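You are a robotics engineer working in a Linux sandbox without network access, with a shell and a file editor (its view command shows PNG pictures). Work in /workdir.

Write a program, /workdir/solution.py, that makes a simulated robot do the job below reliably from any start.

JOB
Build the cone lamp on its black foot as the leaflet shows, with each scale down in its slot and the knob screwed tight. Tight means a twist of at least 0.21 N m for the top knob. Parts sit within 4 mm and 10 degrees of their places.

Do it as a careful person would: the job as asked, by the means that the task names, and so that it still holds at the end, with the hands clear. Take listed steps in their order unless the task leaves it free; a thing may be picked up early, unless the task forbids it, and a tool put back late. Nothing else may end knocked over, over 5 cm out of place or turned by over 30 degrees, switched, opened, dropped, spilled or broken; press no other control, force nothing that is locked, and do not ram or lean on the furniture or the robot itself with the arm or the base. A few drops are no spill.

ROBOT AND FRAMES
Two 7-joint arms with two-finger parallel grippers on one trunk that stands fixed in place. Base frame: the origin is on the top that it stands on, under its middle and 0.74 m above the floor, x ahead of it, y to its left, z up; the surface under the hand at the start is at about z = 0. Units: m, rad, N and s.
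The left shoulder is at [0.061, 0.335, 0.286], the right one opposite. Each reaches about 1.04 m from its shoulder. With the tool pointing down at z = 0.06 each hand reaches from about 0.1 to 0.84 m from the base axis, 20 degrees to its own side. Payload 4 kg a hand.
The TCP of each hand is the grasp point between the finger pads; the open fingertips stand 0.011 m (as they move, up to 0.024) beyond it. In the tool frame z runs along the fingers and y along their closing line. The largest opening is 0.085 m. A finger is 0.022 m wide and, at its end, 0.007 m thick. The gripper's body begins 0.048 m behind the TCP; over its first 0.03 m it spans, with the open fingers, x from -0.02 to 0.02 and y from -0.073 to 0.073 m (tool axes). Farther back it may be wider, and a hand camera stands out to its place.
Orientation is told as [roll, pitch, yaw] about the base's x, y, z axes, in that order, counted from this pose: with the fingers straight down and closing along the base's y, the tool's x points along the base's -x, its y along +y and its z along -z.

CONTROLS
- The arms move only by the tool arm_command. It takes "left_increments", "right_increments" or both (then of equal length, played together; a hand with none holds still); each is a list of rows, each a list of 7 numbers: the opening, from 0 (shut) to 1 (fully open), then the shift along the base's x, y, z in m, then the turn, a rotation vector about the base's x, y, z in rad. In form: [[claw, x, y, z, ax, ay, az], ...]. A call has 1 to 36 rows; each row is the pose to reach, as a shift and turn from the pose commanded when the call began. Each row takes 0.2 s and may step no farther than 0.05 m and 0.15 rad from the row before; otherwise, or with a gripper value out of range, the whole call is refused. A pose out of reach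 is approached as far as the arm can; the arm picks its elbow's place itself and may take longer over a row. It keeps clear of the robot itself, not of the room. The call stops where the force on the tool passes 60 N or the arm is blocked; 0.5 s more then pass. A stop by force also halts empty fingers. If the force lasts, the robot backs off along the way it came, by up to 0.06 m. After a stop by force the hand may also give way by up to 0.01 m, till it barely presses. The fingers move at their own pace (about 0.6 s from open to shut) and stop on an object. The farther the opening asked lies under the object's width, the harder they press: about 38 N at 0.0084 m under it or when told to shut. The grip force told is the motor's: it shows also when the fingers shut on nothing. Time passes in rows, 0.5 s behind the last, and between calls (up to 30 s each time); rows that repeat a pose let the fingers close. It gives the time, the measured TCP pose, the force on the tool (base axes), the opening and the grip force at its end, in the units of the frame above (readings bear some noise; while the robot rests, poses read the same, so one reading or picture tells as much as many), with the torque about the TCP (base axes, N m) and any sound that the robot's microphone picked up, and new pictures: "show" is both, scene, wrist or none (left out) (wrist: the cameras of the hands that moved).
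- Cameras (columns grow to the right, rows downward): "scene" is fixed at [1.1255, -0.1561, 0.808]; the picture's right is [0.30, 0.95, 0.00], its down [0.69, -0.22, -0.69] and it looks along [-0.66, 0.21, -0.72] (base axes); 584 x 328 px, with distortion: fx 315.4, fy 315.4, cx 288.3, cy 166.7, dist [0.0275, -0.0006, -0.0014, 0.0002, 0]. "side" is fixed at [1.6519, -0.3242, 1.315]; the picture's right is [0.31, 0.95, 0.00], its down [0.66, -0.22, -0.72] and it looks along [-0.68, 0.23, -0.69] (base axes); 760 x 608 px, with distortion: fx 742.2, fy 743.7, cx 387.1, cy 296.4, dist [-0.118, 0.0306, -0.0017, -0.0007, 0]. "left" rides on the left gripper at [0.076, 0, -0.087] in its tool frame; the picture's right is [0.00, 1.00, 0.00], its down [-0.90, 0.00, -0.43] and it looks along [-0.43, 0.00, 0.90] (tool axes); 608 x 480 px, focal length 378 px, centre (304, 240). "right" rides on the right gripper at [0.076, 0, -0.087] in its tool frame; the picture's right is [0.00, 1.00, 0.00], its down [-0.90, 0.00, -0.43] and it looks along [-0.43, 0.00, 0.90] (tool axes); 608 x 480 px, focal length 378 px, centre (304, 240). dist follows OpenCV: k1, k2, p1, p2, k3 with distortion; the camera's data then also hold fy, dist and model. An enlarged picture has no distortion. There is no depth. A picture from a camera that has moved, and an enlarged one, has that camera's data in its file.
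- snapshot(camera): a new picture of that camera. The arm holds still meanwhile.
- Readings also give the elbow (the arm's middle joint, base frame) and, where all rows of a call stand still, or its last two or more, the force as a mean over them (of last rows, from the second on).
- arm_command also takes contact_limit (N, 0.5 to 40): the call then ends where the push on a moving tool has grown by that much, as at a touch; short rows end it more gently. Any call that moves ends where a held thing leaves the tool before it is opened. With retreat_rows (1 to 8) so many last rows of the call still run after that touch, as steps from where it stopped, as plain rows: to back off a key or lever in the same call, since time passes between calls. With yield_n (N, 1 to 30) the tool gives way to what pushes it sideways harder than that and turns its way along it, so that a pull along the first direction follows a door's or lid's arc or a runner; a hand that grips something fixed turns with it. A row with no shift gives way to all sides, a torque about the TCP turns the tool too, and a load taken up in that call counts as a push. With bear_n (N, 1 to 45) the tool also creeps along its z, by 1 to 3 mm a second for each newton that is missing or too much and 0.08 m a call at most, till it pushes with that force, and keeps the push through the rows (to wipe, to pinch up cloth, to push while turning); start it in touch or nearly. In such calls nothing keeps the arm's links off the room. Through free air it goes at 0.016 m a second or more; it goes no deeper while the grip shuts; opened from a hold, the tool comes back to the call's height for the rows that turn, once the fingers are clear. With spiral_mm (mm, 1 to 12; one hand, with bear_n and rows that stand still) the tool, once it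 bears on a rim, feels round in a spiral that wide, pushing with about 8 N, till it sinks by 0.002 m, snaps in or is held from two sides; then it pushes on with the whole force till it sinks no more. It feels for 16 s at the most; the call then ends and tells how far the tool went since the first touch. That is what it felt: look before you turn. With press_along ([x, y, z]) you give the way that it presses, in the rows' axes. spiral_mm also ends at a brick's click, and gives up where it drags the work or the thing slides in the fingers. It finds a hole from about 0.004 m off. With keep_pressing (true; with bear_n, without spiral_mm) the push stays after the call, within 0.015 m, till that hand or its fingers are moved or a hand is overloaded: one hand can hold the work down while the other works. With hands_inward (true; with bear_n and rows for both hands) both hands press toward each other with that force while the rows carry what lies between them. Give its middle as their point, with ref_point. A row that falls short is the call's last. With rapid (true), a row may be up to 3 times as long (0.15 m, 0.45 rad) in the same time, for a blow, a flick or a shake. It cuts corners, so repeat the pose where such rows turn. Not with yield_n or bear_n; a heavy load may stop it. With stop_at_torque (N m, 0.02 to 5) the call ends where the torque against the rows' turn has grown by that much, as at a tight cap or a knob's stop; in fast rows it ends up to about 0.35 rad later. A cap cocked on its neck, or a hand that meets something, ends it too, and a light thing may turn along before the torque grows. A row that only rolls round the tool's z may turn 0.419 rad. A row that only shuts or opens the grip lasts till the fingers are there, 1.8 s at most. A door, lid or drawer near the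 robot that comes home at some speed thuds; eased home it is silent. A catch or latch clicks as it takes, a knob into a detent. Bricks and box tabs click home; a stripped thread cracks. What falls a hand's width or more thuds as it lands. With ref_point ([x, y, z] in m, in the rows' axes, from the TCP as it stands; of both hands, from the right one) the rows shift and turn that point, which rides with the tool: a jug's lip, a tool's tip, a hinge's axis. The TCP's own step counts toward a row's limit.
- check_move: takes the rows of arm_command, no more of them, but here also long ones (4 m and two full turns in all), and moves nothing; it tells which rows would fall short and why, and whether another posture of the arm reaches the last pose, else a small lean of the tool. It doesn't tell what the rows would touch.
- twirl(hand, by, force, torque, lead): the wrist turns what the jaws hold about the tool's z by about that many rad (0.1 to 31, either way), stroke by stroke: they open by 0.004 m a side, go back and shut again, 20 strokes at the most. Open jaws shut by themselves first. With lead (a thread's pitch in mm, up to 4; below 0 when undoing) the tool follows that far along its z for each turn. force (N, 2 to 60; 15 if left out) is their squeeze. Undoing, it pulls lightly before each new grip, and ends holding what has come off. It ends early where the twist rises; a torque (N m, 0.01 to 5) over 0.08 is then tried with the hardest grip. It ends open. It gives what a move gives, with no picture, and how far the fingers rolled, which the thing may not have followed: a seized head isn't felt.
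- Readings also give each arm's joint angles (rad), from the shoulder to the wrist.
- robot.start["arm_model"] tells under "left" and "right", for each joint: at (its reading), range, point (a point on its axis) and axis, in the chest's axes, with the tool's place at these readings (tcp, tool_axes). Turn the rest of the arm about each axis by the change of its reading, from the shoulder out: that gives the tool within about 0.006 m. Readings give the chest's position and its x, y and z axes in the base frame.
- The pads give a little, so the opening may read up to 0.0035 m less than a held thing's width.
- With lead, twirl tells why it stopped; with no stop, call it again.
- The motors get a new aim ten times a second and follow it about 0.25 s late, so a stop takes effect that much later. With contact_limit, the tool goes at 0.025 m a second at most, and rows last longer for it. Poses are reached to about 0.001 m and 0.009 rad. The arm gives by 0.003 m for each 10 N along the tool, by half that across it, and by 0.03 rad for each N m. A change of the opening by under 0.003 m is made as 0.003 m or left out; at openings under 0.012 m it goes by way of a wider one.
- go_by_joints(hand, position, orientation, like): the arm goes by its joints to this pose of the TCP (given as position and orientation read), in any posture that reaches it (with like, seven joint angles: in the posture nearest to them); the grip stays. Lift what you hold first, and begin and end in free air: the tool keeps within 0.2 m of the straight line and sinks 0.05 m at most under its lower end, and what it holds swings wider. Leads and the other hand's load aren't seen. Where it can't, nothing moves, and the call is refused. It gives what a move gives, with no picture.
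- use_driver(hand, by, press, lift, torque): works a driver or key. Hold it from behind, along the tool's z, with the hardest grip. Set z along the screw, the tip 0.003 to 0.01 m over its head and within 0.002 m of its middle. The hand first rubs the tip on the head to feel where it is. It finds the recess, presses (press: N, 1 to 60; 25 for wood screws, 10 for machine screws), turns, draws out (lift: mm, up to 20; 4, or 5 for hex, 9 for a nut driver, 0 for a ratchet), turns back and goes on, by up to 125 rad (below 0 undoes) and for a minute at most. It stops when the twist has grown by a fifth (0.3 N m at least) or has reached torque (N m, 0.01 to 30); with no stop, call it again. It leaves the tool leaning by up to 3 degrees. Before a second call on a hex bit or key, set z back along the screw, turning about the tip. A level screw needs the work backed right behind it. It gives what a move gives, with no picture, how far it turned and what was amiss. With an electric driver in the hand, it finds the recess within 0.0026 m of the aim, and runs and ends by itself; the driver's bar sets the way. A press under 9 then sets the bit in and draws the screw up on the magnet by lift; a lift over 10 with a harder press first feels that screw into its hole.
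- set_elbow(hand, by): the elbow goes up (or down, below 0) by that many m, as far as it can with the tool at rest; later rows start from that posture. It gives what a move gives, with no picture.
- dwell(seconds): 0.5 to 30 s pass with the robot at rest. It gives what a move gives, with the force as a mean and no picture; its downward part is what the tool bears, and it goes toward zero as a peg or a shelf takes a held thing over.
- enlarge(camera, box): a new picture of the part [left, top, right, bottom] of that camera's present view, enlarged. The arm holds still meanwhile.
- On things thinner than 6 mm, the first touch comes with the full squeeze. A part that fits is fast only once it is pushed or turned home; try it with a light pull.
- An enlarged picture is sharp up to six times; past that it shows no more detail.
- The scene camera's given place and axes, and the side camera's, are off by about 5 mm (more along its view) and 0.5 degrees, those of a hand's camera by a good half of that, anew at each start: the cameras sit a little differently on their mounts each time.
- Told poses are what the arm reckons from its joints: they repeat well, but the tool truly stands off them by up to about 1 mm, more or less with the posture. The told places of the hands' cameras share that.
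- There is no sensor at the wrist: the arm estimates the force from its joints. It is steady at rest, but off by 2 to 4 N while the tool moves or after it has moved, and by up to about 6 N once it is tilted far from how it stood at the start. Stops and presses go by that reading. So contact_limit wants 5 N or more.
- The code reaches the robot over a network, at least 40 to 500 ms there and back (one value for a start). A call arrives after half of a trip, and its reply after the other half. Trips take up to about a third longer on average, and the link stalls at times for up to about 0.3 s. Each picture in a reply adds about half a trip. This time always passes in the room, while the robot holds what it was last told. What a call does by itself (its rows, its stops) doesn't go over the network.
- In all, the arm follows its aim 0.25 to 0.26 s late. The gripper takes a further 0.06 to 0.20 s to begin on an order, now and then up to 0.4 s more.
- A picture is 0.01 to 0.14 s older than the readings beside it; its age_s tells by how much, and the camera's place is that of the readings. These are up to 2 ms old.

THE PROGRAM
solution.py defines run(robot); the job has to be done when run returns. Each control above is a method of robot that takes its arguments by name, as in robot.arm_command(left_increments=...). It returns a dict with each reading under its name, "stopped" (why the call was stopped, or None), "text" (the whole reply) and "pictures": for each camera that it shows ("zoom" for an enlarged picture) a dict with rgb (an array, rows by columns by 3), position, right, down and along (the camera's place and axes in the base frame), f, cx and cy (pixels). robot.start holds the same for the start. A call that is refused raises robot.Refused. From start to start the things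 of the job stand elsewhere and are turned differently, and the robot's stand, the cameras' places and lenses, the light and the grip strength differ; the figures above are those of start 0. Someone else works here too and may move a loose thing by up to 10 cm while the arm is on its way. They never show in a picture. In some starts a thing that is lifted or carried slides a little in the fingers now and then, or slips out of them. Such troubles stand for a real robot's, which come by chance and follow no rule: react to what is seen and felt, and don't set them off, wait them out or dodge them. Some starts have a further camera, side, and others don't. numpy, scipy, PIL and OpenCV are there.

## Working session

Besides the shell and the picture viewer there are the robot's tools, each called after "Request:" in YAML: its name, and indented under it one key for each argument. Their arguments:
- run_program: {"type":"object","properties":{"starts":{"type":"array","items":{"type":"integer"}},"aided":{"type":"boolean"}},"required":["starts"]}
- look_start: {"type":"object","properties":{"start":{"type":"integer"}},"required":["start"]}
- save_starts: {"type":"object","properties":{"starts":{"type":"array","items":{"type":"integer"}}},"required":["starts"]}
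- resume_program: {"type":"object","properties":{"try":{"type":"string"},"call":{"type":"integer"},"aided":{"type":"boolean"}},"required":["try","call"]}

Start 0 reads:
t: 0.0
left_position: [0.4293, 0.1647, 0.3072]
left_orientation: [0.0, 0.0, 0.0]
left_force: [0.0, 0.0, 0.0]
left_wrist_torque: [0.0, 0.0, 0.0]
left_opening: 0.0851
left_finger_force: 0.1
left_joint angles: [0.094, 0.271, -0.424, 1.569, 0.113, 1.326, 2.609]
left_elbow: [0.1699, 0.3261, 0.6919]
right_position: [0.4411, -0.1278, 0.3059]
right_orientation: [0.0, 0.0, 0.0]
right_force: [0.0, 0.0, 0.0]
right_wrist_torque: [0.0, 0.0, 0.0]
right_opening: 0.0851
right_finger_force: 0.1
right_joint angles: [-0.014, 0.391, -0.731, 1.48, 0.262, 1.37, 2.41]
right_elbow: [0.216, -0.3392, 0.676]
chest position: [0.0, -0.0, 0.2857]
chest axes: [[1.0, 0.0002, 0.0], [-0.0002, 1.0, 0.0], [0.0, 0.0, 1.0]]
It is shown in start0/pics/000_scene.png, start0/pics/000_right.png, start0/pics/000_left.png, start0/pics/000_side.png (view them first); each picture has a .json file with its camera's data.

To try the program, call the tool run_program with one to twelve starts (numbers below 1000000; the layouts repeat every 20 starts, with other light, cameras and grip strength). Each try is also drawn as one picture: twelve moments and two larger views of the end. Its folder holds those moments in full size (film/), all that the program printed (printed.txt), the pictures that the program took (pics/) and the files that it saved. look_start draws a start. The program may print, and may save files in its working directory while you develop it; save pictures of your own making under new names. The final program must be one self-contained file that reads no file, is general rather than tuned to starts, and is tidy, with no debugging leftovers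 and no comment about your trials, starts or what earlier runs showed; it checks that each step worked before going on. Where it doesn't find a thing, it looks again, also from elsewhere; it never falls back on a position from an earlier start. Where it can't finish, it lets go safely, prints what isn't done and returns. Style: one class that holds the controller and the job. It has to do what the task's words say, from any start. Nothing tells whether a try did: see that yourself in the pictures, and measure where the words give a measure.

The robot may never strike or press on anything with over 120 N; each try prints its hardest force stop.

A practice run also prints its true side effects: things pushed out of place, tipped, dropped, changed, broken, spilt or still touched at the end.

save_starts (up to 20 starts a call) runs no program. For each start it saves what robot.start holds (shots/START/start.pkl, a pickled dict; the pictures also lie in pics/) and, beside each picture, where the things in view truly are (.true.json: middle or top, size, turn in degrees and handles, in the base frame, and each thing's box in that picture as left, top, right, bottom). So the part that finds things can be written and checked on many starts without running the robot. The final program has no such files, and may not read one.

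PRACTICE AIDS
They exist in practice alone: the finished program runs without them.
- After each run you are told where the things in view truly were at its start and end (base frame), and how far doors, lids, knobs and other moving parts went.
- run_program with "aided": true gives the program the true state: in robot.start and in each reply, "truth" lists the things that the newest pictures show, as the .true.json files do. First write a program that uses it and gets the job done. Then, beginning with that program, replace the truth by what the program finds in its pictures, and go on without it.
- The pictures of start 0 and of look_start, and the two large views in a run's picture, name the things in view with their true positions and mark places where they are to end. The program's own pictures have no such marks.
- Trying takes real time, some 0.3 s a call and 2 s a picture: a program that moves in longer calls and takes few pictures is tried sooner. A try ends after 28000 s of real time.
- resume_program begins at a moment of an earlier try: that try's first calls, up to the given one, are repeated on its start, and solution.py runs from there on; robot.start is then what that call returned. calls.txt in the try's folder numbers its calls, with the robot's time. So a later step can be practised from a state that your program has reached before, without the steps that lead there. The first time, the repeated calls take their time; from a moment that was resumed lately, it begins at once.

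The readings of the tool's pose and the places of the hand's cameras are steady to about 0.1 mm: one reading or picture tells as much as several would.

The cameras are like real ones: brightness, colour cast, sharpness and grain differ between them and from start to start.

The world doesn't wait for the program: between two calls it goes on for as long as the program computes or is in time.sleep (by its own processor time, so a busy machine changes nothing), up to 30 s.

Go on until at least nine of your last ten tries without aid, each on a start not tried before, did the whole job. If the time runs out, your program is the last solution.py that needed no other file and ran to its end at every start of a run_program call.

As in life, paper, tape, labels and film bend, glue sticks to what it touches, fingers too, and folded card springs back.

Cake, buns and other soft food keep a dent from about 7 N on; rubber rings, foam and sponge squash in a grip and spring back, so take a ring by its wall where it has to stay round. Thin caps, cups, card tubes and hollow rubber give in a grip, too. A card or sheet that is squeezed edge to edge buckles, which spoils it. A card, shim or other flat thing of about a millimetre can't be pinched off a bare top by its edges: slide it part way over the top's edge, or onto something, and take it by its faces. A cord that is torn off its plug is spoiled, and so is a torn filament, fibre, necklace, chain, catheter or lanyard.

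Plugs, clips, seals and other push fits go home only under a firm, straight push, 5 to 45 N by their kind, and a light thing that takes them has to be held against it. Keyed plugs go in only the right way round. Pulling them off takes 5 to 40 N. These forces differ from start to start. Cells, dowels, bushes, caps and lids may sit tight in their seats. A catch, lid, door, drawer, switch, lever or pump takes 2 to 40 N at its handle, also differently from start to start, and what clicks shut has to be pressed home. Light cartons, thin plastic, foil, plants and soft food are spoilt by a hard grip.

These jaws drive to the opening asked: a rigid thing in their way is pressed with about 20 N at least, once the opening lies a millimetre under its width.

```bash
cd /workdir; ls -laR . | head -60; cat start0/pics/*.json; nproc; free -g; python3 -c "import numpy, scipy, cv2, PIL; print(numpy.__version__, scipy.__version__, cv2.__version__, PIL.__version__)"; python3 --version
```

```text
.:
total 16
drwxr-xr-x  4 agent agent 4096 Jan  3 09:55 .
drwxr-xr-x 22 root  root  4096 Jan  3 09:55 ..
drwxr-xr-x  2 agent agent 4096 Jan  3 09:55 pics
drwxr-xr-x  3 agent agent 4096 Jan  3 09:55 start0

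./pics:
total 8
drwxr-xr-x 2 agent agent 4096 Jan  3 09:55 .
drwxr-xr-x 4 agent agent 4096 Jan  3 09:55 ..

./start0:
total 12
drwxr-xr-x 3 agent agent 4096 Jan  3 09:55 .
drwxr-xr-x 4 agent agent 4096 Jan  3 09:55 ..
drwxr-xr-x 2 agent agent 4096 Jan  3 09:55 pics

./start0/pics:
total 1832
drwxr-xr-x 2 agent agent   4096 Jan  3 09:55 .
drwxr-xr-x 3 agent agent   4096 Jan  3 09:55 ..
-rw-r--r-- 1 agent agent    194 Jan  1  1970 000_left.json
-rw-r--r-- 1 agent agent 384656 Jan  1  1970 000_left.png
-rw-r--r-- 1 agent agent    196 Jan  1  1970 000_right.json
-rw-r--r-- 1 agent agent 431720 Jan  1  1970 000_right.png
-rw-r--r-- 1 agent agent    276 Jan  1  1970 000_scene.json
-rw-r--r-- 1 agent agent 326173 Jan  1  1970 000_scene.png
-rw-r--r-- 1 agent agent    275 Jan  1  1970 000_side.json
-rw-r--r-- 1 agent agent 703928 Jan  1  1970 000_side.png
{"position": [0.3526, 0.1638, 0.3951], "right": [-0.0007, 1.0, 0.0008], "down": [0.9035, 0.0002, 0.4287], "along": [0.4287, 0.001, -0.9035], "f": 378.3, "cx": 304.0, "cy": 240.0, "age_s": 0.029}{"position": [0.3646, -0.1275, 0.3928], "right": [-0.0009, 1.0, 0.0009], "down": [0.9037, 0.0003, 0.4282], "along": [0.4282, 0.0012, -0.9037], "f": 378.3, "cx": 304.0, "cy": 240.0, "age_s": 0.055}{"position": [1.1255, -0.1561, 0.808], "right": [0.3005, 0.9538, 0.0], "down": [0.6906, -0.2176, -0.6897], "along": [-0.6579, 0.2073, -0.7241], "f": 315.4, "cx": 288.3, "cy": 166.7, "fy": 315.4, "dist": [0.0275, -0.0006, -0.0014, 0.0002, 0], "model": "radial", "age_s": 0.075}{"position": [1.6519, -0.3242, 1.315], "right": [0.3138, 0.9495, 0.0], "down": [0.6598, -0.2181, -0.7191], "along": [-0.6827, 0.2257, -0.6949], "f": 742.2, "cx": 387.1, "cy": 296.4, "fy": 743.7, "dist": [-0.118, 0.0306, -0.0017, -0.0007, 0], "model": "radial", "age_s": 0.08}2
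               total        used        free      shared  buff/cache   available
Mem:               3           0           3           0           0           3
Swap:              0           0           0
2.3.5 1.16.1 4.12.0 12.3.0
Python 3.13.15
```

View /workdir/start0/pics/000_scene.png

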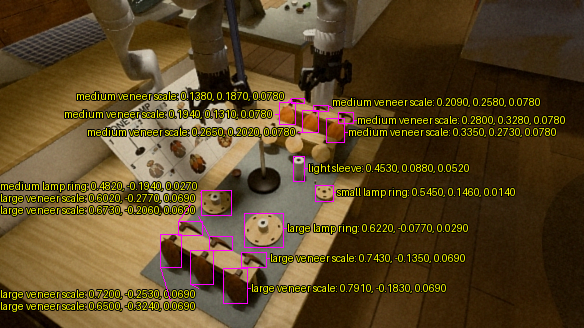

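View /workdir/start0/pics/000_side.png

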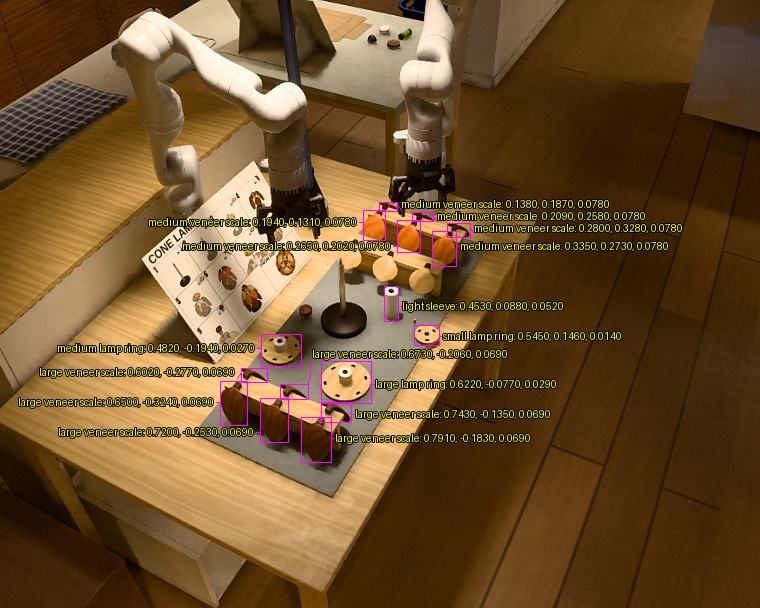

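View /workdir/start0/pics/000_left.png

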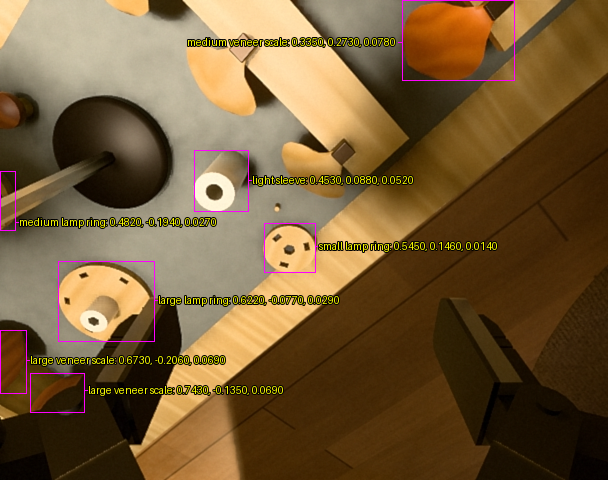

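View /workdir/start0/pics/000_right.png

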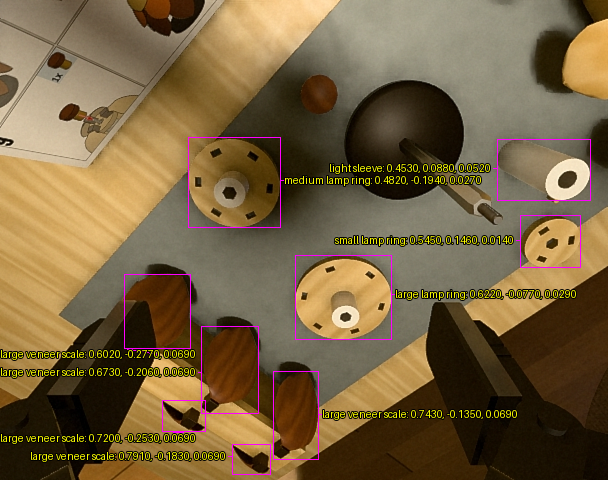

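Request:
save_starts:
  starts: [0,1,2,3,4,5,6,7,8,9,10,11,12,13,14,15,16,17,18,19]

```text
shots/0: start.pkl, pics/000_scene.true.json, pics/000_right.true.json, pics/000_left.true.json, pics/000_side.true.json
shots/1: start.pkl, pics/000_scene.true.json, pics/000_right.true.json, pics/000_left.true.json, pics/000_side.true.json
shots/2: start.pkl, pics/000_scene.true.json, pics/000_right.true.json, pics/000_left.true.json, pics/000_side.true.json
shots/3: start.pkl, pics/000_scene.true.json, pics/000_right.true.json, pics/000_left.true.json, pics/000_side.true.json
shots/4: start.pkl, pics/000_scene.true.json, pics/000_right.true.json, pics/000_left.true.json, pics/000_side.true.json
shots/5: start.pkl, pics/000_scene.true.json, pics/000_right.true.json, pics/000_left.true.json, pics/000_side.true.json
shots/6: start.pkl, pics/000_scene.true.json, pics/000_right.true.json, pics/000_left.true.json, pics/000_side.true.json
shots/7: start.pkl, pics/000_scene.true.json, pics/000_right.true.json, pics/000_left.true.json, pics/000_side.true.json
shots/8: start.pkl, pics/000_scene.true.json, pics/000_right.true.json, pics/000_left.true.json, pics/000_side.true.json
shots/9: start.pkl, pics/000_scene.true.json, pics/000_right.true.json, pics/000_left.true.json, pics/000_side.true.json
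shots/10: start.pkl, pics/000_scene.true.json, pics/000_right.true.json, pics/000_left.true.json, pics/000_side.true.json
shots/11: start.pkl, pics/000_scene.true.json, pics/000_right.true.json, pics/000_left.true.json, pics/000_side.true.json
shots/12: start.pkl, pics/000_scene.true.json, pics/000_right.true.json, pics/000_left.true.json, pics/000_side.true.json
shots/13: start.pkl, pics/000_scene.true.json, pics/000_right.true.json, pics/000_left.true.json, pics/000_side.true.json
shots/14: start.pkl, pics/000_scene.true.json, pics/000_right.true.json, pics/000_left.true.json, pics/000_side.true.json
shots/15: start.pkl, pics/000_scene.true.json, pics/000_right.true.json, pics/000_left.true.json, pics/000_side.true.json
shots/16: start.pkl, pics/000_scene.true.json, pics/000_right.true.json, pics/000_left.true.json, pics/000_side.true.json
shots/17: start.pkl, pics/000_scene.true.json, pics/000_right.true.json, pics/000_left.true.json, pics/000_side.true.json
shots/18: start.pkl, pics/000_scene.true.json, pics/000_right.true.json, pics/000_left.true.json, pics/000_side.true.json
shots/19: start.pkl, pics/000_scene.true.json, pics/000_right.true.json, pics/000_left.true.json, pics/000_side.true.json
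```

Request:
look_start:
  start: 1

```text
t: 0.0
left_position: [0.4905, 0.2341, 0.3051]
left_orientation: [0.0, -0.002, 0.002]
left_force: [0.0, 0.0, 0.0]
left_wrist_torque: [0.0, 0.0, 0.0]
left_opening: 0.0853
left_finger_force: 0.1
left_joint angles: [-0.48, 0.585, -1.204, 1.445, 0.545, 1.478, 2.428]
left_elbow: [0.2569, 0.444, 0.64]
right_position: [0.4192, -0.1883, 0.3369]
right_orientation: [0.0, 0.001, 0.0]
right_force: [0.0, 0.0, 0.0]
right_wrist_torque: [0.0, 0.0, 0.0]
right_opening: 0.0853
right_finger_force: 0.2
right_joint angles: [-0.183, 0.25, -0.716, 1.539, 0.164, 1.415, 2.599]
right_elbow: [0.157, -0.3549, 0.6948]
chest position: [-0.0001, 0.0, 0.2857]
chest axes: [[1.0, 0.0002, 0.0], [-0.0002, 1.0, 0.0], [0.0, 0.0, 1.0]]
pictures: runs/002_start1/pics/000_scene.png, runs/002_start1/pics/000_right.png, runs/002_start1/pics/000_left.png, runs/002_start1/pics/000_side.png
```

```bash
cd /workdir; ls shots/*/pics | head -40; cat shots/0/pics/000_scene.true.json; echo; cat shots/0/pics/000_right.true.json; echo; python3 -c "
import pickle
d=pickle.load(open('shots/0/start.pkl','rb'))
for k,v in d.items():
    if k=='pictures':
        for c,p in v.items(): print(c,{a:(b.shape if a=='rgb' else b) for a,b in p.items()})
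    else: print(k,repr(v))
"
```

```text
shots/0/pics:
000_left.json
000_left.png
000_left.true.json
000_right.json
000_right.png
000_right.true.json
000_scene.json
000_scene.png
000_scene.true.json
000_side.json
000_side.png
000_side.true.json

shots/1/pics:
000_left.json
000_left.png
000_left.true.json
000_right.json
000_right.png
000_right.true.json
000_scene.json
000_scene.png
000_scene.true.json
000_side.json
000_side.png
000_side.true.json

shots/10/pics:
000_left.json
000_left.png
000_left.true.json
000_right.json
000_right.png
000_right.true.json
000_scene.json
000_scene.png
000_scene.true.json
000_side.json
000_side.png
{"time_s": 0.0, "things": [{"name": "light sleeve", "centre": [0.453, 0.088, 0.052], "size": [0.034, 0.034, 0.085], "yaw": -139.0, "tilt": 0, "foot_top_z": [0.009, 0.094], "box": [293, 156, 304, 181]}, {"name": "large lamp ring", "centre": [0.622, -0.077, 0.029], "size": [0.108, 0.108, 0.04], "yaw": 141.0, "tilt": 0, "foot_top_z": [0.009, 0.049], "box": [244, 213, 283, 247]}, {"name": "large veneer scale", "centre": [0.743, -0.135, 0.069], "size": [0.047, 0.067, 0.092], "yaw": 135.0, "tilt": 0, "foot_top_z": [0.023, 0.115], "box": [241, 252, 266, 267]}, {"name": "large veneer scale", "centre": [0.673, -0.206, 0.069], "size": [0.047, 0.067, 0.092], "yaw": 135.0, "tilt": 0, "foot_top_z": [0.023, 0.115], "box": [209, 236, 232, 250]}, {"name": "large veneer scale", "centre": [0.602, -0.277, 0.069], "size": [0.047, 0.067, 0.092], "yaw": 135.0, "tilt": 0, "foot_top_z": [0.023, 0.115], "box": [178, 221, 202, 235]}, {"name": "large veneer scale", "centre": [0.791, -0.183, 0.069], "size": [0.047, 0.067, 0.092], "yaw": -45.0, "tilt": 0, "foot_top_z": [0.023, 0.115], "box": [223, 268, 247, 303]}, {"name": "large veneer scale", "centre": [0.72, -0.253, 0.069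], "size": [0.047, 0.067, 0.092], "yaw": -45.0, "tilt": 0, "foot_top_z": [0.023, 0.115], "box": [190, 250, 213, 284]}, {"name": "large veneer scale", "centre": [0.65, -0.324, 0.069], "size": [0.047, 0.067, 0.092], "yaw": -45.0, "tilt": 0, "foot_top_z": [0.023, 0.115], "box": [160, 234, 181, 267]}, {"name": "medium lamp ring", "centre": [0.482, -0.194, 0.027], "size": [0.089, 0.089, 0.035], "yaw": -125.0, "tilt": 0, "foot_top_z": [0.009, 0.044], "box": [201, 190, 231, 215]}, {"name": "medium veneer scale", "centre": [0.28, 0.328, 0.078], "size": [0.058, 0.064, 0.074], "yaw": 135.0, "tilt": 0, "foot_top_z": [0.041, 0.115], "box": [338, 112, 353, 123]}, {"name": "medium veneer scale", "centre": [0.209, 0.258, 0.078], "size": [0.058, 0.064, 0.074], "yaw": 135.0, "tilt": 0, "foot_top_z": [0.041, 0.115], "box": [313, 105, 328, 111]}, {"name": "medium veneer scale", "centre": [0.138, 0.187, 0.078], "size": [0.058, 0.064, 0.074], "yaw": 135.0, "tilt": 0, "foot_top_z": [0.041, 0.115], "box": [291, 98, 304, 103]}, {"name": "medium veneer scale", "centre": [0.335, 0.273, 0.078], "size": [0.058, 0.064, 0.074], "yaw": -45.0, "tilt": 0, "foot_top_z": [0.041, 0.115], "box": [326, 118, 344, 142]}, {"name": "medium veneer scale", "centre": [0.265, 0.202, 0.078], "size": [0.058, 0.064, 0.074], "yaw": -45.0, "tilt": 0, "foot_top_z": [0.041, 0.115], "box": [302, 110, 318, 132]}, {"name": "medium veneer scale", "centre": [0.194, 0.131, 0.078], "size": [0.058, 0.064, 0.074], "yaw": -45.0, "tilt": 0, "foot_top_z": [0.041, 0.115], "box": [279, 102, 295, 124]}, {"name": "small lamp ring", "centre": [0.545, 0.146, 0.014], "size": [0.056, 0.056, 0.01], "yaw": -18.0, "tilt": 0, "foot_top_z": [0.009, 0.019], "box": [315, 185, 333, 201]}]}
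{"time_s": 0.0, "things": [{"name": "light sleeve", "centre": [0.453, 0.088, 0.052], "size": [0.034, 0.034, 0.085], "yaw": -139.0, "tilt": 0, "foot_top_z": [0.009, 0.094], "box": [497, 139, 590, 200]}, {"name": "large lamp ring", "centre": [0.622, -0.077, 0.029], "size": [0.108, 0.108, 0.04], "yaw": 141.0, "tilt": 0, "foot_top_z": [0.009, 0.049], "box": [295, 255, 391, 339]}, {"name": "large veneer scale", "centre": [0.743, -0.135, 0.069], "size": [0.047, 0.067, 0.092], "yaw": 135.0, "tilt": 0, "foot_top_z": [0.023, 0.115], "box": [273, 371, 318, 459]}, {"name": "large veneer scale", "centre": [0.673, -0.206, 0.069], "size": [0.047, 0.067, 0.092], "yaw": 135.0, "tilt": 0, "foot_top_z": [0.023, 0.115], "box": [201, 326, 258, 413]}, {"name": "large veneer scale", "centre": [0.602, -0.277, 0.069], "size": [0.047, 0.067, 0.092], "yaw": 135.0, "tilt": 0, "foot_top_z": [0.023, 0.115], "box": [124, 274, 190, 348]}, {"name": "large veneer scale", "centre": [0.791, -0.183, 0.069], "size": [0.047, 0.067, 0.092], "yaw": -45.0, "tilt": 0, "foot_top_z": [0.023, 0.115], "box": [232, 444, 270, 474]}, {"name": "large veneer scale", "centre": [0.72, -0.253, 0.069], "size": [0.047, 0.067, 0.092], "yaw": -45.0, "tilt": 0, "foot_top_z": [0.023, 0.115], "box": [162, 400, 205, 431]}, {"name": "large veneer scale", "centre": [0.65, -0.324, 0.069], "size": [0.047, 0.067, 0.092], "yaw": -45.0, "tilt": 0, "foot_top_z": [0.023, 0.115]}, {"name": "medium lamp ring", "centre": [0.482, -0.194, 0.027], "size": [0.089, 0.089, 0.035], "yaw": -125.0, "tilt": 0, "foot_top_z": [0.009, 0.044], "box": [188, 137, 280, 227]}, {"name": "medium veneer scale", "centre": [0.28, 0.328, 0.078], "size": [0.058, 0.064, 0.074], "yaw": 135.0, "tilt": 0, "foot_top_z": [0.041, 0.115]}, {"name": "medium veneer scale", "centre":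 [0.209, 0.258, 0.078], "size": [0.058, 0.064, 0.074], "yaw": 135.0, "tilt": 0, "foot_top_z": [0.041, 0.115]}, {"name": "medium veneer scale", "centre": [0.138, 0.187, 0.078], "size": [0.058, 0.064, 0.074], "yaw": 135.0, "tilt": 0, "foot_top_z": [0.041, 0.115]}, {"name": "medium veneer scale", "centre": [0.335, 0.273, 0.078], "size": [0.058, 0.064, 0.074], "yaw": -45.0, "tilt": 0, "foot_top_z": [0.041, 0.115]}, {"name": "medium veneer scale", "centre": [0.265, 0.202, 0.078], "size": [0.058, 0.064, 0.074], "yaw": -45.0, "tilt": 0, "foot_top_z": [0.041, 0.115]}, {"name": "medium veneer scale", "centre": [0.194, 0.131, 0.078], "size": [0.058, 0.064, 0.074], "yaw": -45.0, "tilt": 0, "foot_top_z": [0.041, 0.115]}, {"name": "small lamp ring", "centre": [0.545, 0.146, 0.014], "size": [0.056, 0.056, 0.01], "yaw": -18.0, "tilt": 0, "foot_top_z": [0.009, 0.019], "box": [520, 215, 580, 267]}]}
stopped None
text 't: 0.0\nleft_position: [0.4293, 0.1647, 0.3072]\nleft_orientation: [0.0, 0.0, 0.0]\nleft_force: [0.0, 0.0, 0.0]\nleft_wrist_torque: [0.0, 0.0, 0.0]\nleft_opening: 0.0851\nleft_finger_force: 0.1\nleft_joint angles: [0.094, 0.271, -0.424, 1.569, 0.113, 1.326, 2.609]\nleft_elbow: [0.1699, 0.3261, 0.6919]\nright_position: [0.4411, -0.1278, 0.3059]\nright_orientation: [0.0, 0.0, 0.0]\nright_force: [0.0, 0.0, 0.0]\nright_wrist_torque: [0.0, 0.0, 0.0]\nright_opening: 0.0851\nright_finger_force: 0.1\nright_joint angles: [-0.014, 0.391, -0.731, 1.48, 0.262, 1.37, 2.41]\nright_elbow: [0.216, -0.3392, 0.676]\nchest position: [0.0, -0.0, 0.2857]\nchest axes: [[1.0, 0.0002, 0.0], [-0.0002, 1.0, 0.0], [0.0, 0.0, 1.0]]'
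t 0.0
left_position [0.4293, 0.1647, 0.3072]
left_orientation [0.0, 0.0, 0.0]
left_force [0.0, 0.0, 0.0]
left_wrist_torque [0.0, 0.0, 0.0]
left_opening 0.0851
left_finger_force 0.1
left_joint angles [0.094, 0.271, -0.424, 1.569, 0.113, 1.326, 2.609]
left_elbow [0.1699, 0.3261, 0.6919]
right_position [0.4411, -0.1278, 0.3059]
right_orientation [0.0, 0.0, 0.0]
right_force [0.0, 0.0, 0.0]
right_wrist_torque [0.0, 0.0, 0.0]
right_opening 0.0851
right_finger_force 0.1
right_joint angles [-0.014, 0.391, -0.731, 1.48, 0.262, 1.37, 2.41]
right_elbow [0.216, -0.3392, 0.676]
chest position [0.0, -0.0, 0.2857]
chest axes [[1.0, 0.0002, 0.0], [-0.0002, 1.0, 0.0], [0.0, 0.0, 1.0]]
scene {'position': array([ 1.1255, -0.1561,  0.808 ]), 'right': array([0.3005, 0.9538, 0.    ]), 'down': array([ 0.6906, -0.2176, -0.6897]), 'along': array([-0.6579,  0.2073, -0.7241]), 'f': 315.4, 'cx': 288.3, 'cy': 166.7, 'fy': 315.4, 'dist': array([ 0.0275, -0.0006, -0.0014,  0.0002,  0.    ]), 'model': 'radial', 'age_s': 0.075, 'rgb': (328, 584, 3)}
right {'position': array([ 0.3646, -0.1275,  0.3928]), 'right': array([-9.e-04,  1.e+00,  9.e-04]), 'down': array([9.037e-01, 3.000e-04, 4.282e-01]), 'along': array([ 0.4282,  0.0012, -0.9037]), 'f': 378.3, 'cx': 304.0, 'cy': 240.0, 'age_s': 0.055, 'rgb': (480, 608, 3)}
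left {'position': array([0.3526, 0.1638, 0.3951]), 'right': array([-7.e-04,  1.e+00,  8.e-04]), 'down': array([9.035e-01, 2.000e-04, 4.287e-01]), 'along': array([ 0.4287,  0.001 , -0.9035]), 'f': 378.3, 'cx': 304.0, 'cy': 240.0, 'age_s': 0.029, 'rgb': (480, 608, 3)}
side {'position': array([ 1.6519, -0.3242,  1.315 ]), 'right': array([0.3138, 0.9495, 0.    ]), 'down': array([ 0.6598, -0.2181, -0.7191]), 'along': array([-0.6827,  0.2257, -0.6949]), 'f': 742.2, 'cx': 387.1, 'cy': 296.4, 'fy': 743.7, 'dist': array([-0.118 ,  0.0306, -0.0017, -0.0007,  0.    ]), 'model': 'radial', 'age_s': 0.08, 'rgb': (608, 760, 3)}
arm_model {'left': {'at': [0.09512, 0.27018, -0.42394, 1.56957, 0.1138, 1.32645, 2.60839], 'range': [[-3.05433, 3.05433], [-2.19911, 2.19911], [-3.05433, 3.05433], [0.03491, 2.53073], [-3.05433, 3.05433], [-2.04204, 2.04204], [-3.05433, 3.05433]], 'point': [[0.06, 0.33, -0.1283], [0.0605, 0.3354, 0.0], [0.117, 0.3364, 0.2028], [0.1699, 0.3255, 0.4062], [0.341, 0.2172, 0.3565], [0.4294, 0.1648, 0.3308], [0.4293, 0.1648, 0.1634]], 'axis': [[0.0, 0.0, -1.0], [0.095, 0.9955, 0.0], [0.2657, -0.0254, 0.9637], [0.4811, 0.8697, -0.1098], [0.8357, -0.4929, -0.2421], [0.5081, 0.8613, 0.0005], [0.0, 0.0005, -1.0]], 'slides': [False, False, False, False, False, False, False], 'tcp': [0.4293, 0.1649, 0.0213], 'tool_axes': [[-1.0, -0.0002, 0.0], [-0.0002, 1.0, 0.0005], [0.0, 0.0005, -1.0]]}, 'right': {'at': [-0.01379, 0.39095, -0.73077, 1.48074, 0.26145, 1.36991, 2.41047], 'range': [[-3.05433, 3.05433], [-2.19911, 2.19911], [-3.05433, 3.05433], [0.03491, 2.53073], [-3.05433, 3.05433], [-2.04204, 2.04204], [-3.05433, 3.05433]], 'point': [[0.06, -0.33, -0.1283], [0.0599, -0.3354, 0.0], [0.14, -0.3429, 0.1945], [0.2163, -0.3392, 0.3907], [0.3644, -0.1979, 0.3507], [0.4415, -0.1284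, 0.3296], [0.4413, -0.1281, 0.1621]], 'axis': [[0.0, 0.0, 1.0], [0.0138, 0.9999, 0.0], [-0.3811, 0.0053, -0.9245], [-0.6068, 0.7531, 0.2544], [-0.729, -0.6548, 0.1995], [-0.668, 0.7441, 0.0011], [0.0008, -0.0008, 1.0]], 'slides': [False, False, False, False, False, False, False], 'tcp': [0.4412, -0.128, 0.0201], 'tool_axes': [[-1.0, -0.0004, 0.0008], [-0.0004, 1.0, 0.0008], [-0.0008, 0.0008, -1.0]]}}
```

View /workdir/runs/002_start1/pics/000_side.png

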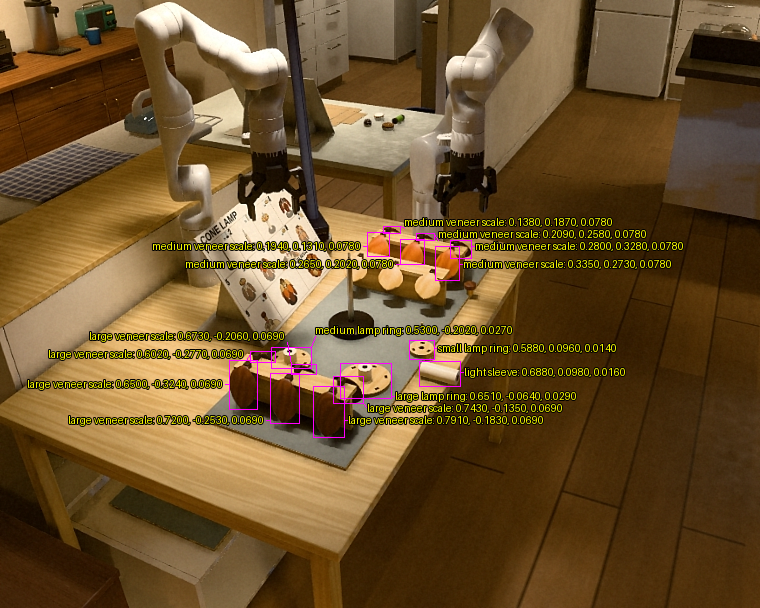

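```bash
cd /workdir; mkdir -p v; cat > summ.py <<'E'
import json,glob,pickle
for s in range(20):
    th={}
    d=pickle.load(open(f'shots/{s}/start.pkl','rb'))
    print('==',s,list(d['pictures']), d['left_position'],d['right_position'], d['pictures']['scene']['position'])
    seen=set()
    for f in glob.glob(f'shots/{s}/pics/*.true.json'):
        for t in json.load(open(f))['things']:
            k=(t['name'],tuple(t['centre']))
            if k in seen: continue
            seen.add(k)
            if 'veneer' in t['name'] and s>0:
                th.setdefault(t['name'],[]).append(t['centre'][:2]+[t['yaw']]);continue
            print('  ',t['name'],t['centre'],t['size'],t['yaw'],t['tilt'],t['foot_top_z'],{k:v for k,v in t.items() if k not in('name','centre','size','yaw','tilt','foot_top_z','box')})
    for k,v in th.items(): print('  ',k,len(v),v[0])
E
python3 summ.py
```

```text
== 0 ['scene', 'right', 'left', 'side'] [0.4293, 0.1647, 0.3072] [0.4411, -0.1278, 0.3059] [ 1.1255 -0.1561  0.808 ]
   light sleeve [0.453, 0.088, 0.052] [0.034, 0.034, 0.085] -139.0 0 [0.009, 0.094] {}
   large lamp ring [0.622, -0.077, 0.029] [0.108, 0.108, 0.04] 141.0 0 [0.009, 0.049] {}
   large veneer scale [0.743, -0.135, 0.069] [0.047, 0.067, 0.092] 135.0 0 [0.023, 0.115] {}
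   large veneer scale [0.673, -0.206, 0.069] [0.047, 0.067, 0.092] 135.0 0 [0.023, 0.115] {}
   large veneer scale [0.602, -0.277, 0.069] [0.047, 0.067, 0.092] 135.0 0 [0.023, 0.115] {}
   large veneer scale [0.791, -0.183, 0.069] [0.047, 0.067, 0.092] -45.0 0 [0.023, 0.115] {}
   large veneer scale [0.72, -0.253, 0.069] [0.047, 0.067, 0.092] -45.0 0 [0.023, 0.115] {}
   large veneer scale [0.65, -0.324, 0.069] [0.047, 0.067, 0.092] -45.0 0 [0.023, 0.115] {}
   medium lamp ring [0.482, -0.194, 0.027] [0.089, 0.089, 0.035] -125.0 0 [0.009, 0.044] {}
   medium veneer scale [0.28, 0.328, 0.078] [0.058, 0.064, 0.074] 135.0 0 [0.041, 0.115] {}
   medium veneer scale [0.209, 0.258, 0.078] [0.058, 0.064, 0.074] 135.0 0 [0.041, 0.115] {}
   medium veneer scale [0.138, 0.187, 0.078] [0.058, 0.064, 0.074] 135.0 0 [0.041, 0.115] {}
   medium veneer scale [0.335, 0.273, 0.078] [0.058, 0.064, 0.074] -45.0 0 [0.041, 0.115] {}
   medium veneer scale [0.265, 0.202, 0.078] [0.058, 0.064, 0.074] -45.0 0 [0.041, 0.115] {}
   medium veneer scale [0.194, 0.131, 0.078] [0.058, 0.064, 0.074] -45.0 0 [0.041, 0.115] {}
   small lamp ring [0.545, 0.146, 0.014] [0.056, 0.056, 0.01] -18.0 0 [0.009, 0.019] {}
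== 1 ['scene', 'right', 'left', 'side'] [0.4905, 0.2341, 0.3051] [0.4192, -0.1883, 0.3369] [ 1.2592 -0.2088  0.6776]
   light sleeve [0.688, 0.098, 0.016] [0.034, 0.034, 0.085] -45.0 90 [-0.004, 0.037] {}
   large lamp ring [0.651, -0.064, 0.029] [0.108, 0.108, 0.04] 135.0 0 [0.009, 0.049] {}
   medium lamp ring [0.53, -0.202, 0.027] [0.089, 0.089, 0.035] -100.0 0 [0.009, 0.044] {}
   small lamp ring [0.588, 0.096, 0.014] [0.056, 0.056, 0.01] 151.0 0 [0.009, 0.019] {}
   large veneer scale 6 [0.743, -0.135, 135.0]
   medium veneer scale 6 [0.28, 0.328, 135.0]
== 2 ['scene', 'right', 'left', 'side'] [0.3337, 0.1737, 0.388] [0.4271, -0.17, 0.2942] [ 1.1545 -0.1603  0.8025]
   light sleeve [0.541, 0.059, 0.052] [0.034, 0.034, 0.085] 26.0 0 [0.009, 0.094] {}
   large lamp ring [0.651, -0.064, 0.029] [0.108, 0.108, 0.04] 135.0 0 [0.009, 0.049] {}
   medium lamp ring [0.52, -0.18, 0.027] [0.089, 0.089, 0.035] 50.0 0 [0.009, 0.044] {}
   small lamp ring [0.537, 0.158, 0.014] [0.056, 0.056, 0.01] 51.0 0 [0.009, 0.019] {}
   large veneer scale 6 [0.743, -0.135, 135.0]
   medium veneer scale 6 [0.28, 0.328, 135.0]
== 3 ['scene', 'right', 'left', 'side'] [0.4249, 0.1751, 0.315] [0.4334, -0.1533, 0.3184] [ 1.4896 -0.1236  0.9278]
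   light sleeve [0.536, 0.074, 0.052] [0.034, 0.034, 0.085] -169.0 0 [0.009, 0.094] {}
   large lamp ring [0.651, -0.064, 0.029] [0.108, 0.108, 0.04] 135.0 0 [0.009, 0.049] {}
   medium lamp ring [0.509, -0.182, 0.027] [0.089, 0.089, 0.035] 145.0 0 [0.009, 0.044] {}
   small lamp ring [0.621, 0.106, 0.011] [0.056, 0.056, 0.01] -155.0 12 [-0.001, 0.024] {}
   large veneer scale 6 [0.743, -0.135, 135.0]
   medium veneer scale 6 [0.28, 0.328, 135.0]
== 4 ['scene', 'right', 'left', 'side'] [0.4194, 0.1887, 0.3273] [0.3603, -0.1105, 0.3898] [ 1.4988 -0.0489  0.9884]
   light sleeve [0.601, 0.028, 0.052] [0.034, 0.034, 0.085] 135.0 0 [0.009, 0.094] {}
   large lamp ring [0.679, -0.038, 0.029] [0.108, 0.108, 0.04] 123.0 0 [0.009, 0.049] {}
   medium lamp ring [0.52, -0.158, 0.027] [0.089, 0.089, 0.035] -97.0 0 [0.009, 0.044] {}
   small lamp ring [0.565, 0.117, 0.014] [0.056, 0.056, 0.01] -59.0 0 [0.009, 0.019] {}
   large veneer scale 6 [0.743, -0.135, 135.0]
   medium veneer scale 6 [0.28, 0.328, 135.0]
== 5 ['scene', 'right', 'left', 'side'] [0.4068, 0.2144, 0.3175] [0.4183, -0.1908, 0.3531] [1.3783 0.0954 1.1192]
   light sleeve [0.704, 0.086, 0.017] [0.034, 0.034, 0.085] -47.0 91 [-0.005, 0.038] {}
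   large lamp ring [0.618, -0.028, 0.029] [0.108, 0.108, 0.04] 42.0 0 [0.009, 0.049] {}
   medium lamp ring [0.522, -0.204, 0.027] [0.089, 0.089, 0.035] 171.0 0 [0.009, 0.044] {}
   small lamp ring [0.489, 0.079, 0.014] [0.056, 0.056, 0.01] -110.0 0 [0.009, 0.019] {}
   large veneer scale 6 [0.743, -0.135, 135.0]
   medium veneer scale 6 [0.28, 0.328, 135.0]
== 6 ['scene', 'right', 'left', 'side'] [0.4145, 0.1996, 0.3345] [0.3518, -0.1354, 0.3861] [ 1.0339 -0.2773  0.8714]
   light sleeve [0.725, 0.06, 0.016] [0.034, 0.034, 0.085] 138.0 90 [-0.004, 0.037] {}
   large lamp ring [0.651, -0.064, 0.029] [0.108, 0.108, 0.04] 135.0 0 [0.009, 0.049] {}
   medium lamp ring [0.493, -0.172, 0.027] [0.089, 0.089, 0.035] 93.0 0 [0.009, 0.044] {}
   small lamp ring [0.561, 0.024, 0.014] [0.056, 0.056, 0.01] 68.0 0 [0.009, 0.019] {}
   large veneer scale 6 [0.743, -0.135, 135.0]
   medium veneer scale 6 [0.28, 0.328, 135.0]
== 7 ['scene', 'right', 'left', 'side'] [0.4747, 0.2647, 0.3101] [0.4431, -0.1225, 0.3111] [ 1.1837 -0.3537  0.6743]
   light sleeve [0.479, 0.223, 0.052] [0.034, 0.034, 0.085] -56.0 0 [0.009, 0.094] {}
   large lamp ring [0.625, -0.112, 0.029] [0.108, 0.108, 0.04] -37.0 0 [0.009, 0.049] {}
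   medium lamp ring [0.504, -0.189, 0.027] [0.089, 0.089, 0.035] 150.0 0 [0.009, 0.044] {}
   small lamp ring [0.556, 0.055, 0.014] [0.056, 0.056, 0.01] -167.0 0 [0.009, 0.019] {}
   large veneer scale 6 [0.743, -0.135, 135.0]
   medium veneer scale 6 [0.28, 0.328, 135.0]
== 8 ['scene', 'right', 'left', 'side'] [0.4285, 0.1681, 0.3202] [0.4836, -0.2474, 0.3149] [ 1.0875 -0.16    0.835 ]
   light sleeve [0.507, 0.039, 0.052] [0.034, 0.034, 0.085] -45.0 0 [0.009, 0.094] {}
   large lamp ring [0.651, -0.064, 0.029] [0.108, 0.108, 0.04] 135.0 0 [0.009, 0.049] {}
   medium lamp ring [0.511, -0.213, 0.027] [0.089, 0.089, 0.035] -160.0 0 [0.009, 0.044] {}
   small lamp ring [0.627, 0.1, 0.011] [0.056, 0.056, 0.01] 98.0 12 [-0.002, 0.024] {}
   large veneer scale 6 [0.743, -0.135, 135.0]
   medium veneer scale 6 [0.28, 0.328, 135.0]
== 9 ['scene', 'right', 'left', 'side'] [0.4864, 0.2423, 0.3031] [0.4227, -0.1811, 0.3647] [ 1.2104 -0.1121  0.747 ]
   light sleeve [0.468, 0.113, 0.052] [0.034, 0.034, 0.085] 123.0 0 [0.009, 0.094] {}
   large lamp ring [0.653, -0.095, 0.029] [0.108, 0.108, 0.04] -133.0 0 [0.009, 0.049] {}
   medium lamp ring [0.499, -0.18, 0.027] [0.089, 0.089, 0.035] -86.0 0 [0.009, 0.044] {}
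   small lamp ring [0.548, 0.069, 0.014] [0.056, 0.056, 0.01] 135.0 0 [0.009, 0.019] {}
   large veneer scale 6 [0.743, -0.135, 135.0]
   medium veneer scale 6 [0.28, 0.328, 135.0]
== 10 ['scene', 'right', 'left', 'side'] [0.42, 0.1868, 0.3276] [0.4089, -0.2118, 0.3814] [ 1.4652 -0.3135  0.9228]
   light sleeve [0.543, 0.033, 0.052] [0.034, 0.034, 0.085] 27.0 0 [0.009, 0.094] {}
   large lamp ring [0.651, -0.064, 0.029] [0.108, 0.108, 0.04] 135.0 0 [0.009, 0.049] {}
   medium lamp ring [0.511, -0.172, 0.027] [0.089, 0.089, 0.035] 36.0 0 [0.009, 0.044] {}
   small lamp ring [0.602, 0.124, 0.011] [0.056, 0.056, 0.01] 139.0 13 [0.0, 0.023] {}
   large veneer scale 6 [0.743, -0.135, 135.0]
   medium veneer scale 6 [0.28, 0.328, 135.0]
== 11 ['scene', 'right', 'left', 'side'] [0.4387, 0.1396, 0.3091] [0.4232, -0.1785, 0.3345] [ 1.4654 -0.2979  0.9114]
   light sleeve [0.564, -0.01, 0.052] [0.034, 0.034, 0.085] -106.0 0 [0.009, 0.094] {}
   large lamp ring [0.651, -0.064, 0.029] [0.108, 0.108, 0.04] 135.0 0 [0.009, 0.049] {}
   medium lamp ring [0.516, -0.216, 0.027] [0.089, 0.089, 0.035] 140.0 0 [0.009, 0.044] {}
   small lamp ring [0.6, 0.07, 0.014] [0.056, 0.056, 0.01] -171.0 0 [0.009, 0.019] {}
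   large veneer scale 6 [0.743, -0.135, 135.0]
   medium veneer scale 6 [0.28, 0.328, 135.0]
== 12 ['scene', 'right', 'left', 'side'] [0.4391, 0.1363, 0.3174] [0.4702, -0.2724, 0.3514] [1.222  0.0106 0.775 ]
   light sleeve [0.599, 0.026, 0.052] [0.034, 0.034, 0.085] -148.0 0 [0.009, 0.094] {}
   large lamp ring [0.65, -0.081, 0.029] [0.108, 0.108, 0.04] 117.0 0 [0.009, 0.049] {}
   medium lamp ring [0.547, -0.176, 0.027] [0.089, 0.089, 0.035] -60.0 0 [0.009, 0.044] {}
   small lamp ring [0.513, 0.046, 0.014] [0.056, 0.056, 0.01] 135.0 0 [0.009, 0.019] {}
   large veneer scale 6 [0.708, -0.17, 135.0]
   medium veneer scale 6 [0.244, 0.293, 135.0]
== 13 ['scene', 'right', 'left', 'side'] [0.4104, 0.208, 0.3165] [0.4295, -0.1635, 0.3172] [ 1.1415 -0.3854  0.6876]
   light sleeve [0.635, 0.069, 0.052] [0.034, 0.034, 0.085] -137.0 0 [0.009, 0.094] {}
   large lamp ring [0.651, -0.064, 0.029] [0.108, 0.108, 0.04] 135.0 0 [0.009, 0.049] {}
   medium lamp ring [0.541, -0.173, 0.027] [0.089, 0.089, 0.035] 135.0 0 [0.009, 0.044] {}
   small lamp ring [0.409, 0.124, 0.014] [0.056, 0.056, 0.01] 113.0 0 [0.009, 0.019] {}
   large veneer scale 6 [0.743, -0.135, 135.0]
   medium veneer scale 6 [0.28, 0.328, 135.0]
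== 14 ['scene', 'right', 'left', 'side'] [0.4863, 0.242, 0.3104] [0.3547, -0.125, 0.385] [ 1.5258 -0.2453  0.8664]
   light sleeve [0.523, 0.031, 0.052] [0.034, 0.034, 0.085] -94.0 0 [0.009, 0.094] {}
   large lamp ring [0.651, -0.064, 0.029] [0.108, 0.108, 0.04] 135.0 0 [0.009, 0.049] {}
   medium lamp ring [0.53, -0.117, 0.027] [0.089, 0.089, 0.035] -44.0 0 [0.009, 0.044] {}
   small lamp ring [0.614, 0.111, 0.011] [0.056, 0.056, 0.01] -55.0 13 [-0.001, 0.023] {}
   large veneer scale 6 [0.743, -0.135, 135.0]
   medium veneer scale 6 [0.28, 0.328, 135.0]
== 15 ['scene', 'right', 'left', 'side'] [0.4833, 0.2487, 0.3104] [0.4262, -0.1711, 0.3008] [ 1.5426 -0.3218  0.861 ]
   light sleeve [0.61, 0.09, 0.052] [0.034, 0.034, 0.085] 43.0 0 [0.009, 0.094] {}
   large lamp ring [0.639, -0.039, 0.029] [0.108, 0.108, 0.04] 16.0 0 [0.009, 0.049] {}
   medium lamp ring [0.509, -0.165, 0.027] [0.089, 0.089, 0.035] -101.0 0 [0.009, 0.044] {}
   small lamp ring [0.387, 0.315, 0.014] [0.056, 0.056, 0.01] 11.0 0 [0.009, 0.019] {}
   large veneer scale 6 [0.743, -0.135, 135.0]
   medium veneer scale 6 [0.28, 0.328, 135.0]
== 16 ['scene', 'right', 'left', 'side'] [0.4102, 0.2085, 0.3009] [0.4334, -0.1534, 0.3164] [ 1.4234 -0.2568  0.9891]
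   light sleeve [0.559, -0.015, 0.052] [0.034, 0.034, 0.085] 114.0 0 [0.009, 0.094] {}
   large lamp ring [0.716, 0.002, 0.028] [0.108, 0.108, 0.04] -39.0 9 [-0.001, 0.057] {}
   medium lamp ring [0.553, -0.187, 0.027] [0.089, 0.089, 0.035] 170.0 0 [0.009, 0.044] {}
   small lamp ring [0.516, 0.177, 0.014] [0.056, 0.056, 0.01] -68.0 0 [0.009, 0.019] {}
   large veneer scale 6 [0.743, -0.135, 135.0]
   medium veneer scale 6 [0.28, 0.328, 135.0]
== 17 ['scene', 'right', 'left', 'side'] [0.3364, 0.1681, 0.388] [0.3589, -0.1122, 0.3733] [1.1891 0.0705 0.7911]
   light sleeve [0.54, 0.013, 0.052] [0.034, 0.034, 0.085] 175.0 0 [0.009, 0.094] {}
   large lamp ring [0.651, -0.064, 0.029] [0.108, 0.108, 0.04] 135.0 0 [0.009, 0.049] {}
   medium lamp ring [0.572, -0.165, 0.027] [0.089, 0.089, 0.035] -56.0 0 [0.009, 0.044] {}
   small lamp ring [0.329, 0.053, 0.014] [0.056, 0.056, 0.01] 64.0 0 [0.009, 0.019] {}
   large veneer scale 6 [0.743, -0.135, 135.0]
   medium veneer scale 6 [0.28, 0.328, 135.0]
== 18 ['scene', 'right', 'left', 'side'] [0.5, 0.2131, 0.3051] [0.4293, -0.1632, 0.346] [ 1.1561 -0.009   0.8504]
   light sleeve [0.683, 0.103, 0.017] [0.034, 0.034, 0.085] -52.0 91 [-0.008, 0.041] {}
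   large lamp ring [0.668, -0.078, 0.029] [0.108, 0.108, 0.04] -42.0 0 [0.009, 0.049] {}
   medium lamp ring [0.559, -0.172, 0.027] [0.089, 0.089, 0.035] 157.0 0 [0.009, 0.044] {}
   small lamp ring [0.469, 0.105, 0.014] [0.056, 0.056, 0.01] -71.0 0 [0.009, 0.019] {}
   large veneer scale 6 [0.743, -0.135, 135.0]
   medium veneer scale 6 [0.28, 0.328, 135.0]
== 19 ['scene', 'right', 'left', 'side'] [0.4217, 0.1837, 0.3498] [0.4937, -0.2271, 0.3084] [1.2289 0.1099 0.7366]
   light sleeve [0.346, -0.073, 0.052] [0.034, 0.034, 0.085] -142.0 0 [0.009, 0.094] {}
   large lamp ring [0.651, -0.064, 0.029] [0.108, 0.108, 0.04] 135.0 0 [0.009, 0.049] {}
   medium lamp ring [0.487, -0.177, 0.027] [0.089, 0.089, 0.035] 110.0 0 [0.009, 0.044] {}
   small lamp ring [0.553, 0.151, 0.014] [0.056, 0.056, 0.01] -74.0 0 [0.009, 0.019] {}
   large veneer scale 6 [0.743, -0.135, 135.0]
   medium veneer scale 6 [0.28, 0.328, 135.0]
```

```bash
cd /workdir; cat > mont.py <<'E'
import pickle, numpy as np, cv2
from PIL import Image
def proj(p,P):
    P=np.atleast_2d(P)-p['position']
    x=P@p['right'];y=P@p['down'];z=P@p['along']
    x=x/z;y=y/z
    if 'dist' in p:
        k1,k2,p1,p2,k3=p['dist'];r2=x*x+y*y;g=1+k1*r2+k2*r2*r2+k3*r2**3
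        x,y=x*g+2*p1*x*y+p2*(r2+2*x*x),y*g+p1*(r2+2*y*y)+2*p2*x*y
    return np.stack([p['f']*x+p['cx'],p.get('fy',p['f'])*y+p['cy']],-1)
ims=[]
for s in range(20):
    d=pickle.load(open(f'shots/{s}/start.pkl','rb'))
    p=d['pictures']['side']
    c=proj(p,[0.46,-0.0,0.03])[0]
    dist=np.linalg.norm(p['position']-[0.46,0,0.03]); h=0.42*p['f']/dist
    M=np.array([[300/h,0,300-c[0]*300/h],[0,300/h,250-c[1]*300/h]])
    im=cv2.warpAffine(p['rgb'],M,(600,500),flags=cv2.INTER_CUBIC)
    cv2.putText(im,str(s),(5,25),0,0.9,(255,255,0),2)
    ims.append(im)
for k in range(4):
    g=ims[k*6:k*6+6]
    while len(g)<6:g.append(np.zeros_like(ims[0]))
    Image.fromarray(np.vstack([np.hstack(g[:3]),np.hstack(g[3:])])).save(f'v/m{k}.png')
E
python3 mont.py
```

```text
(no output)
```

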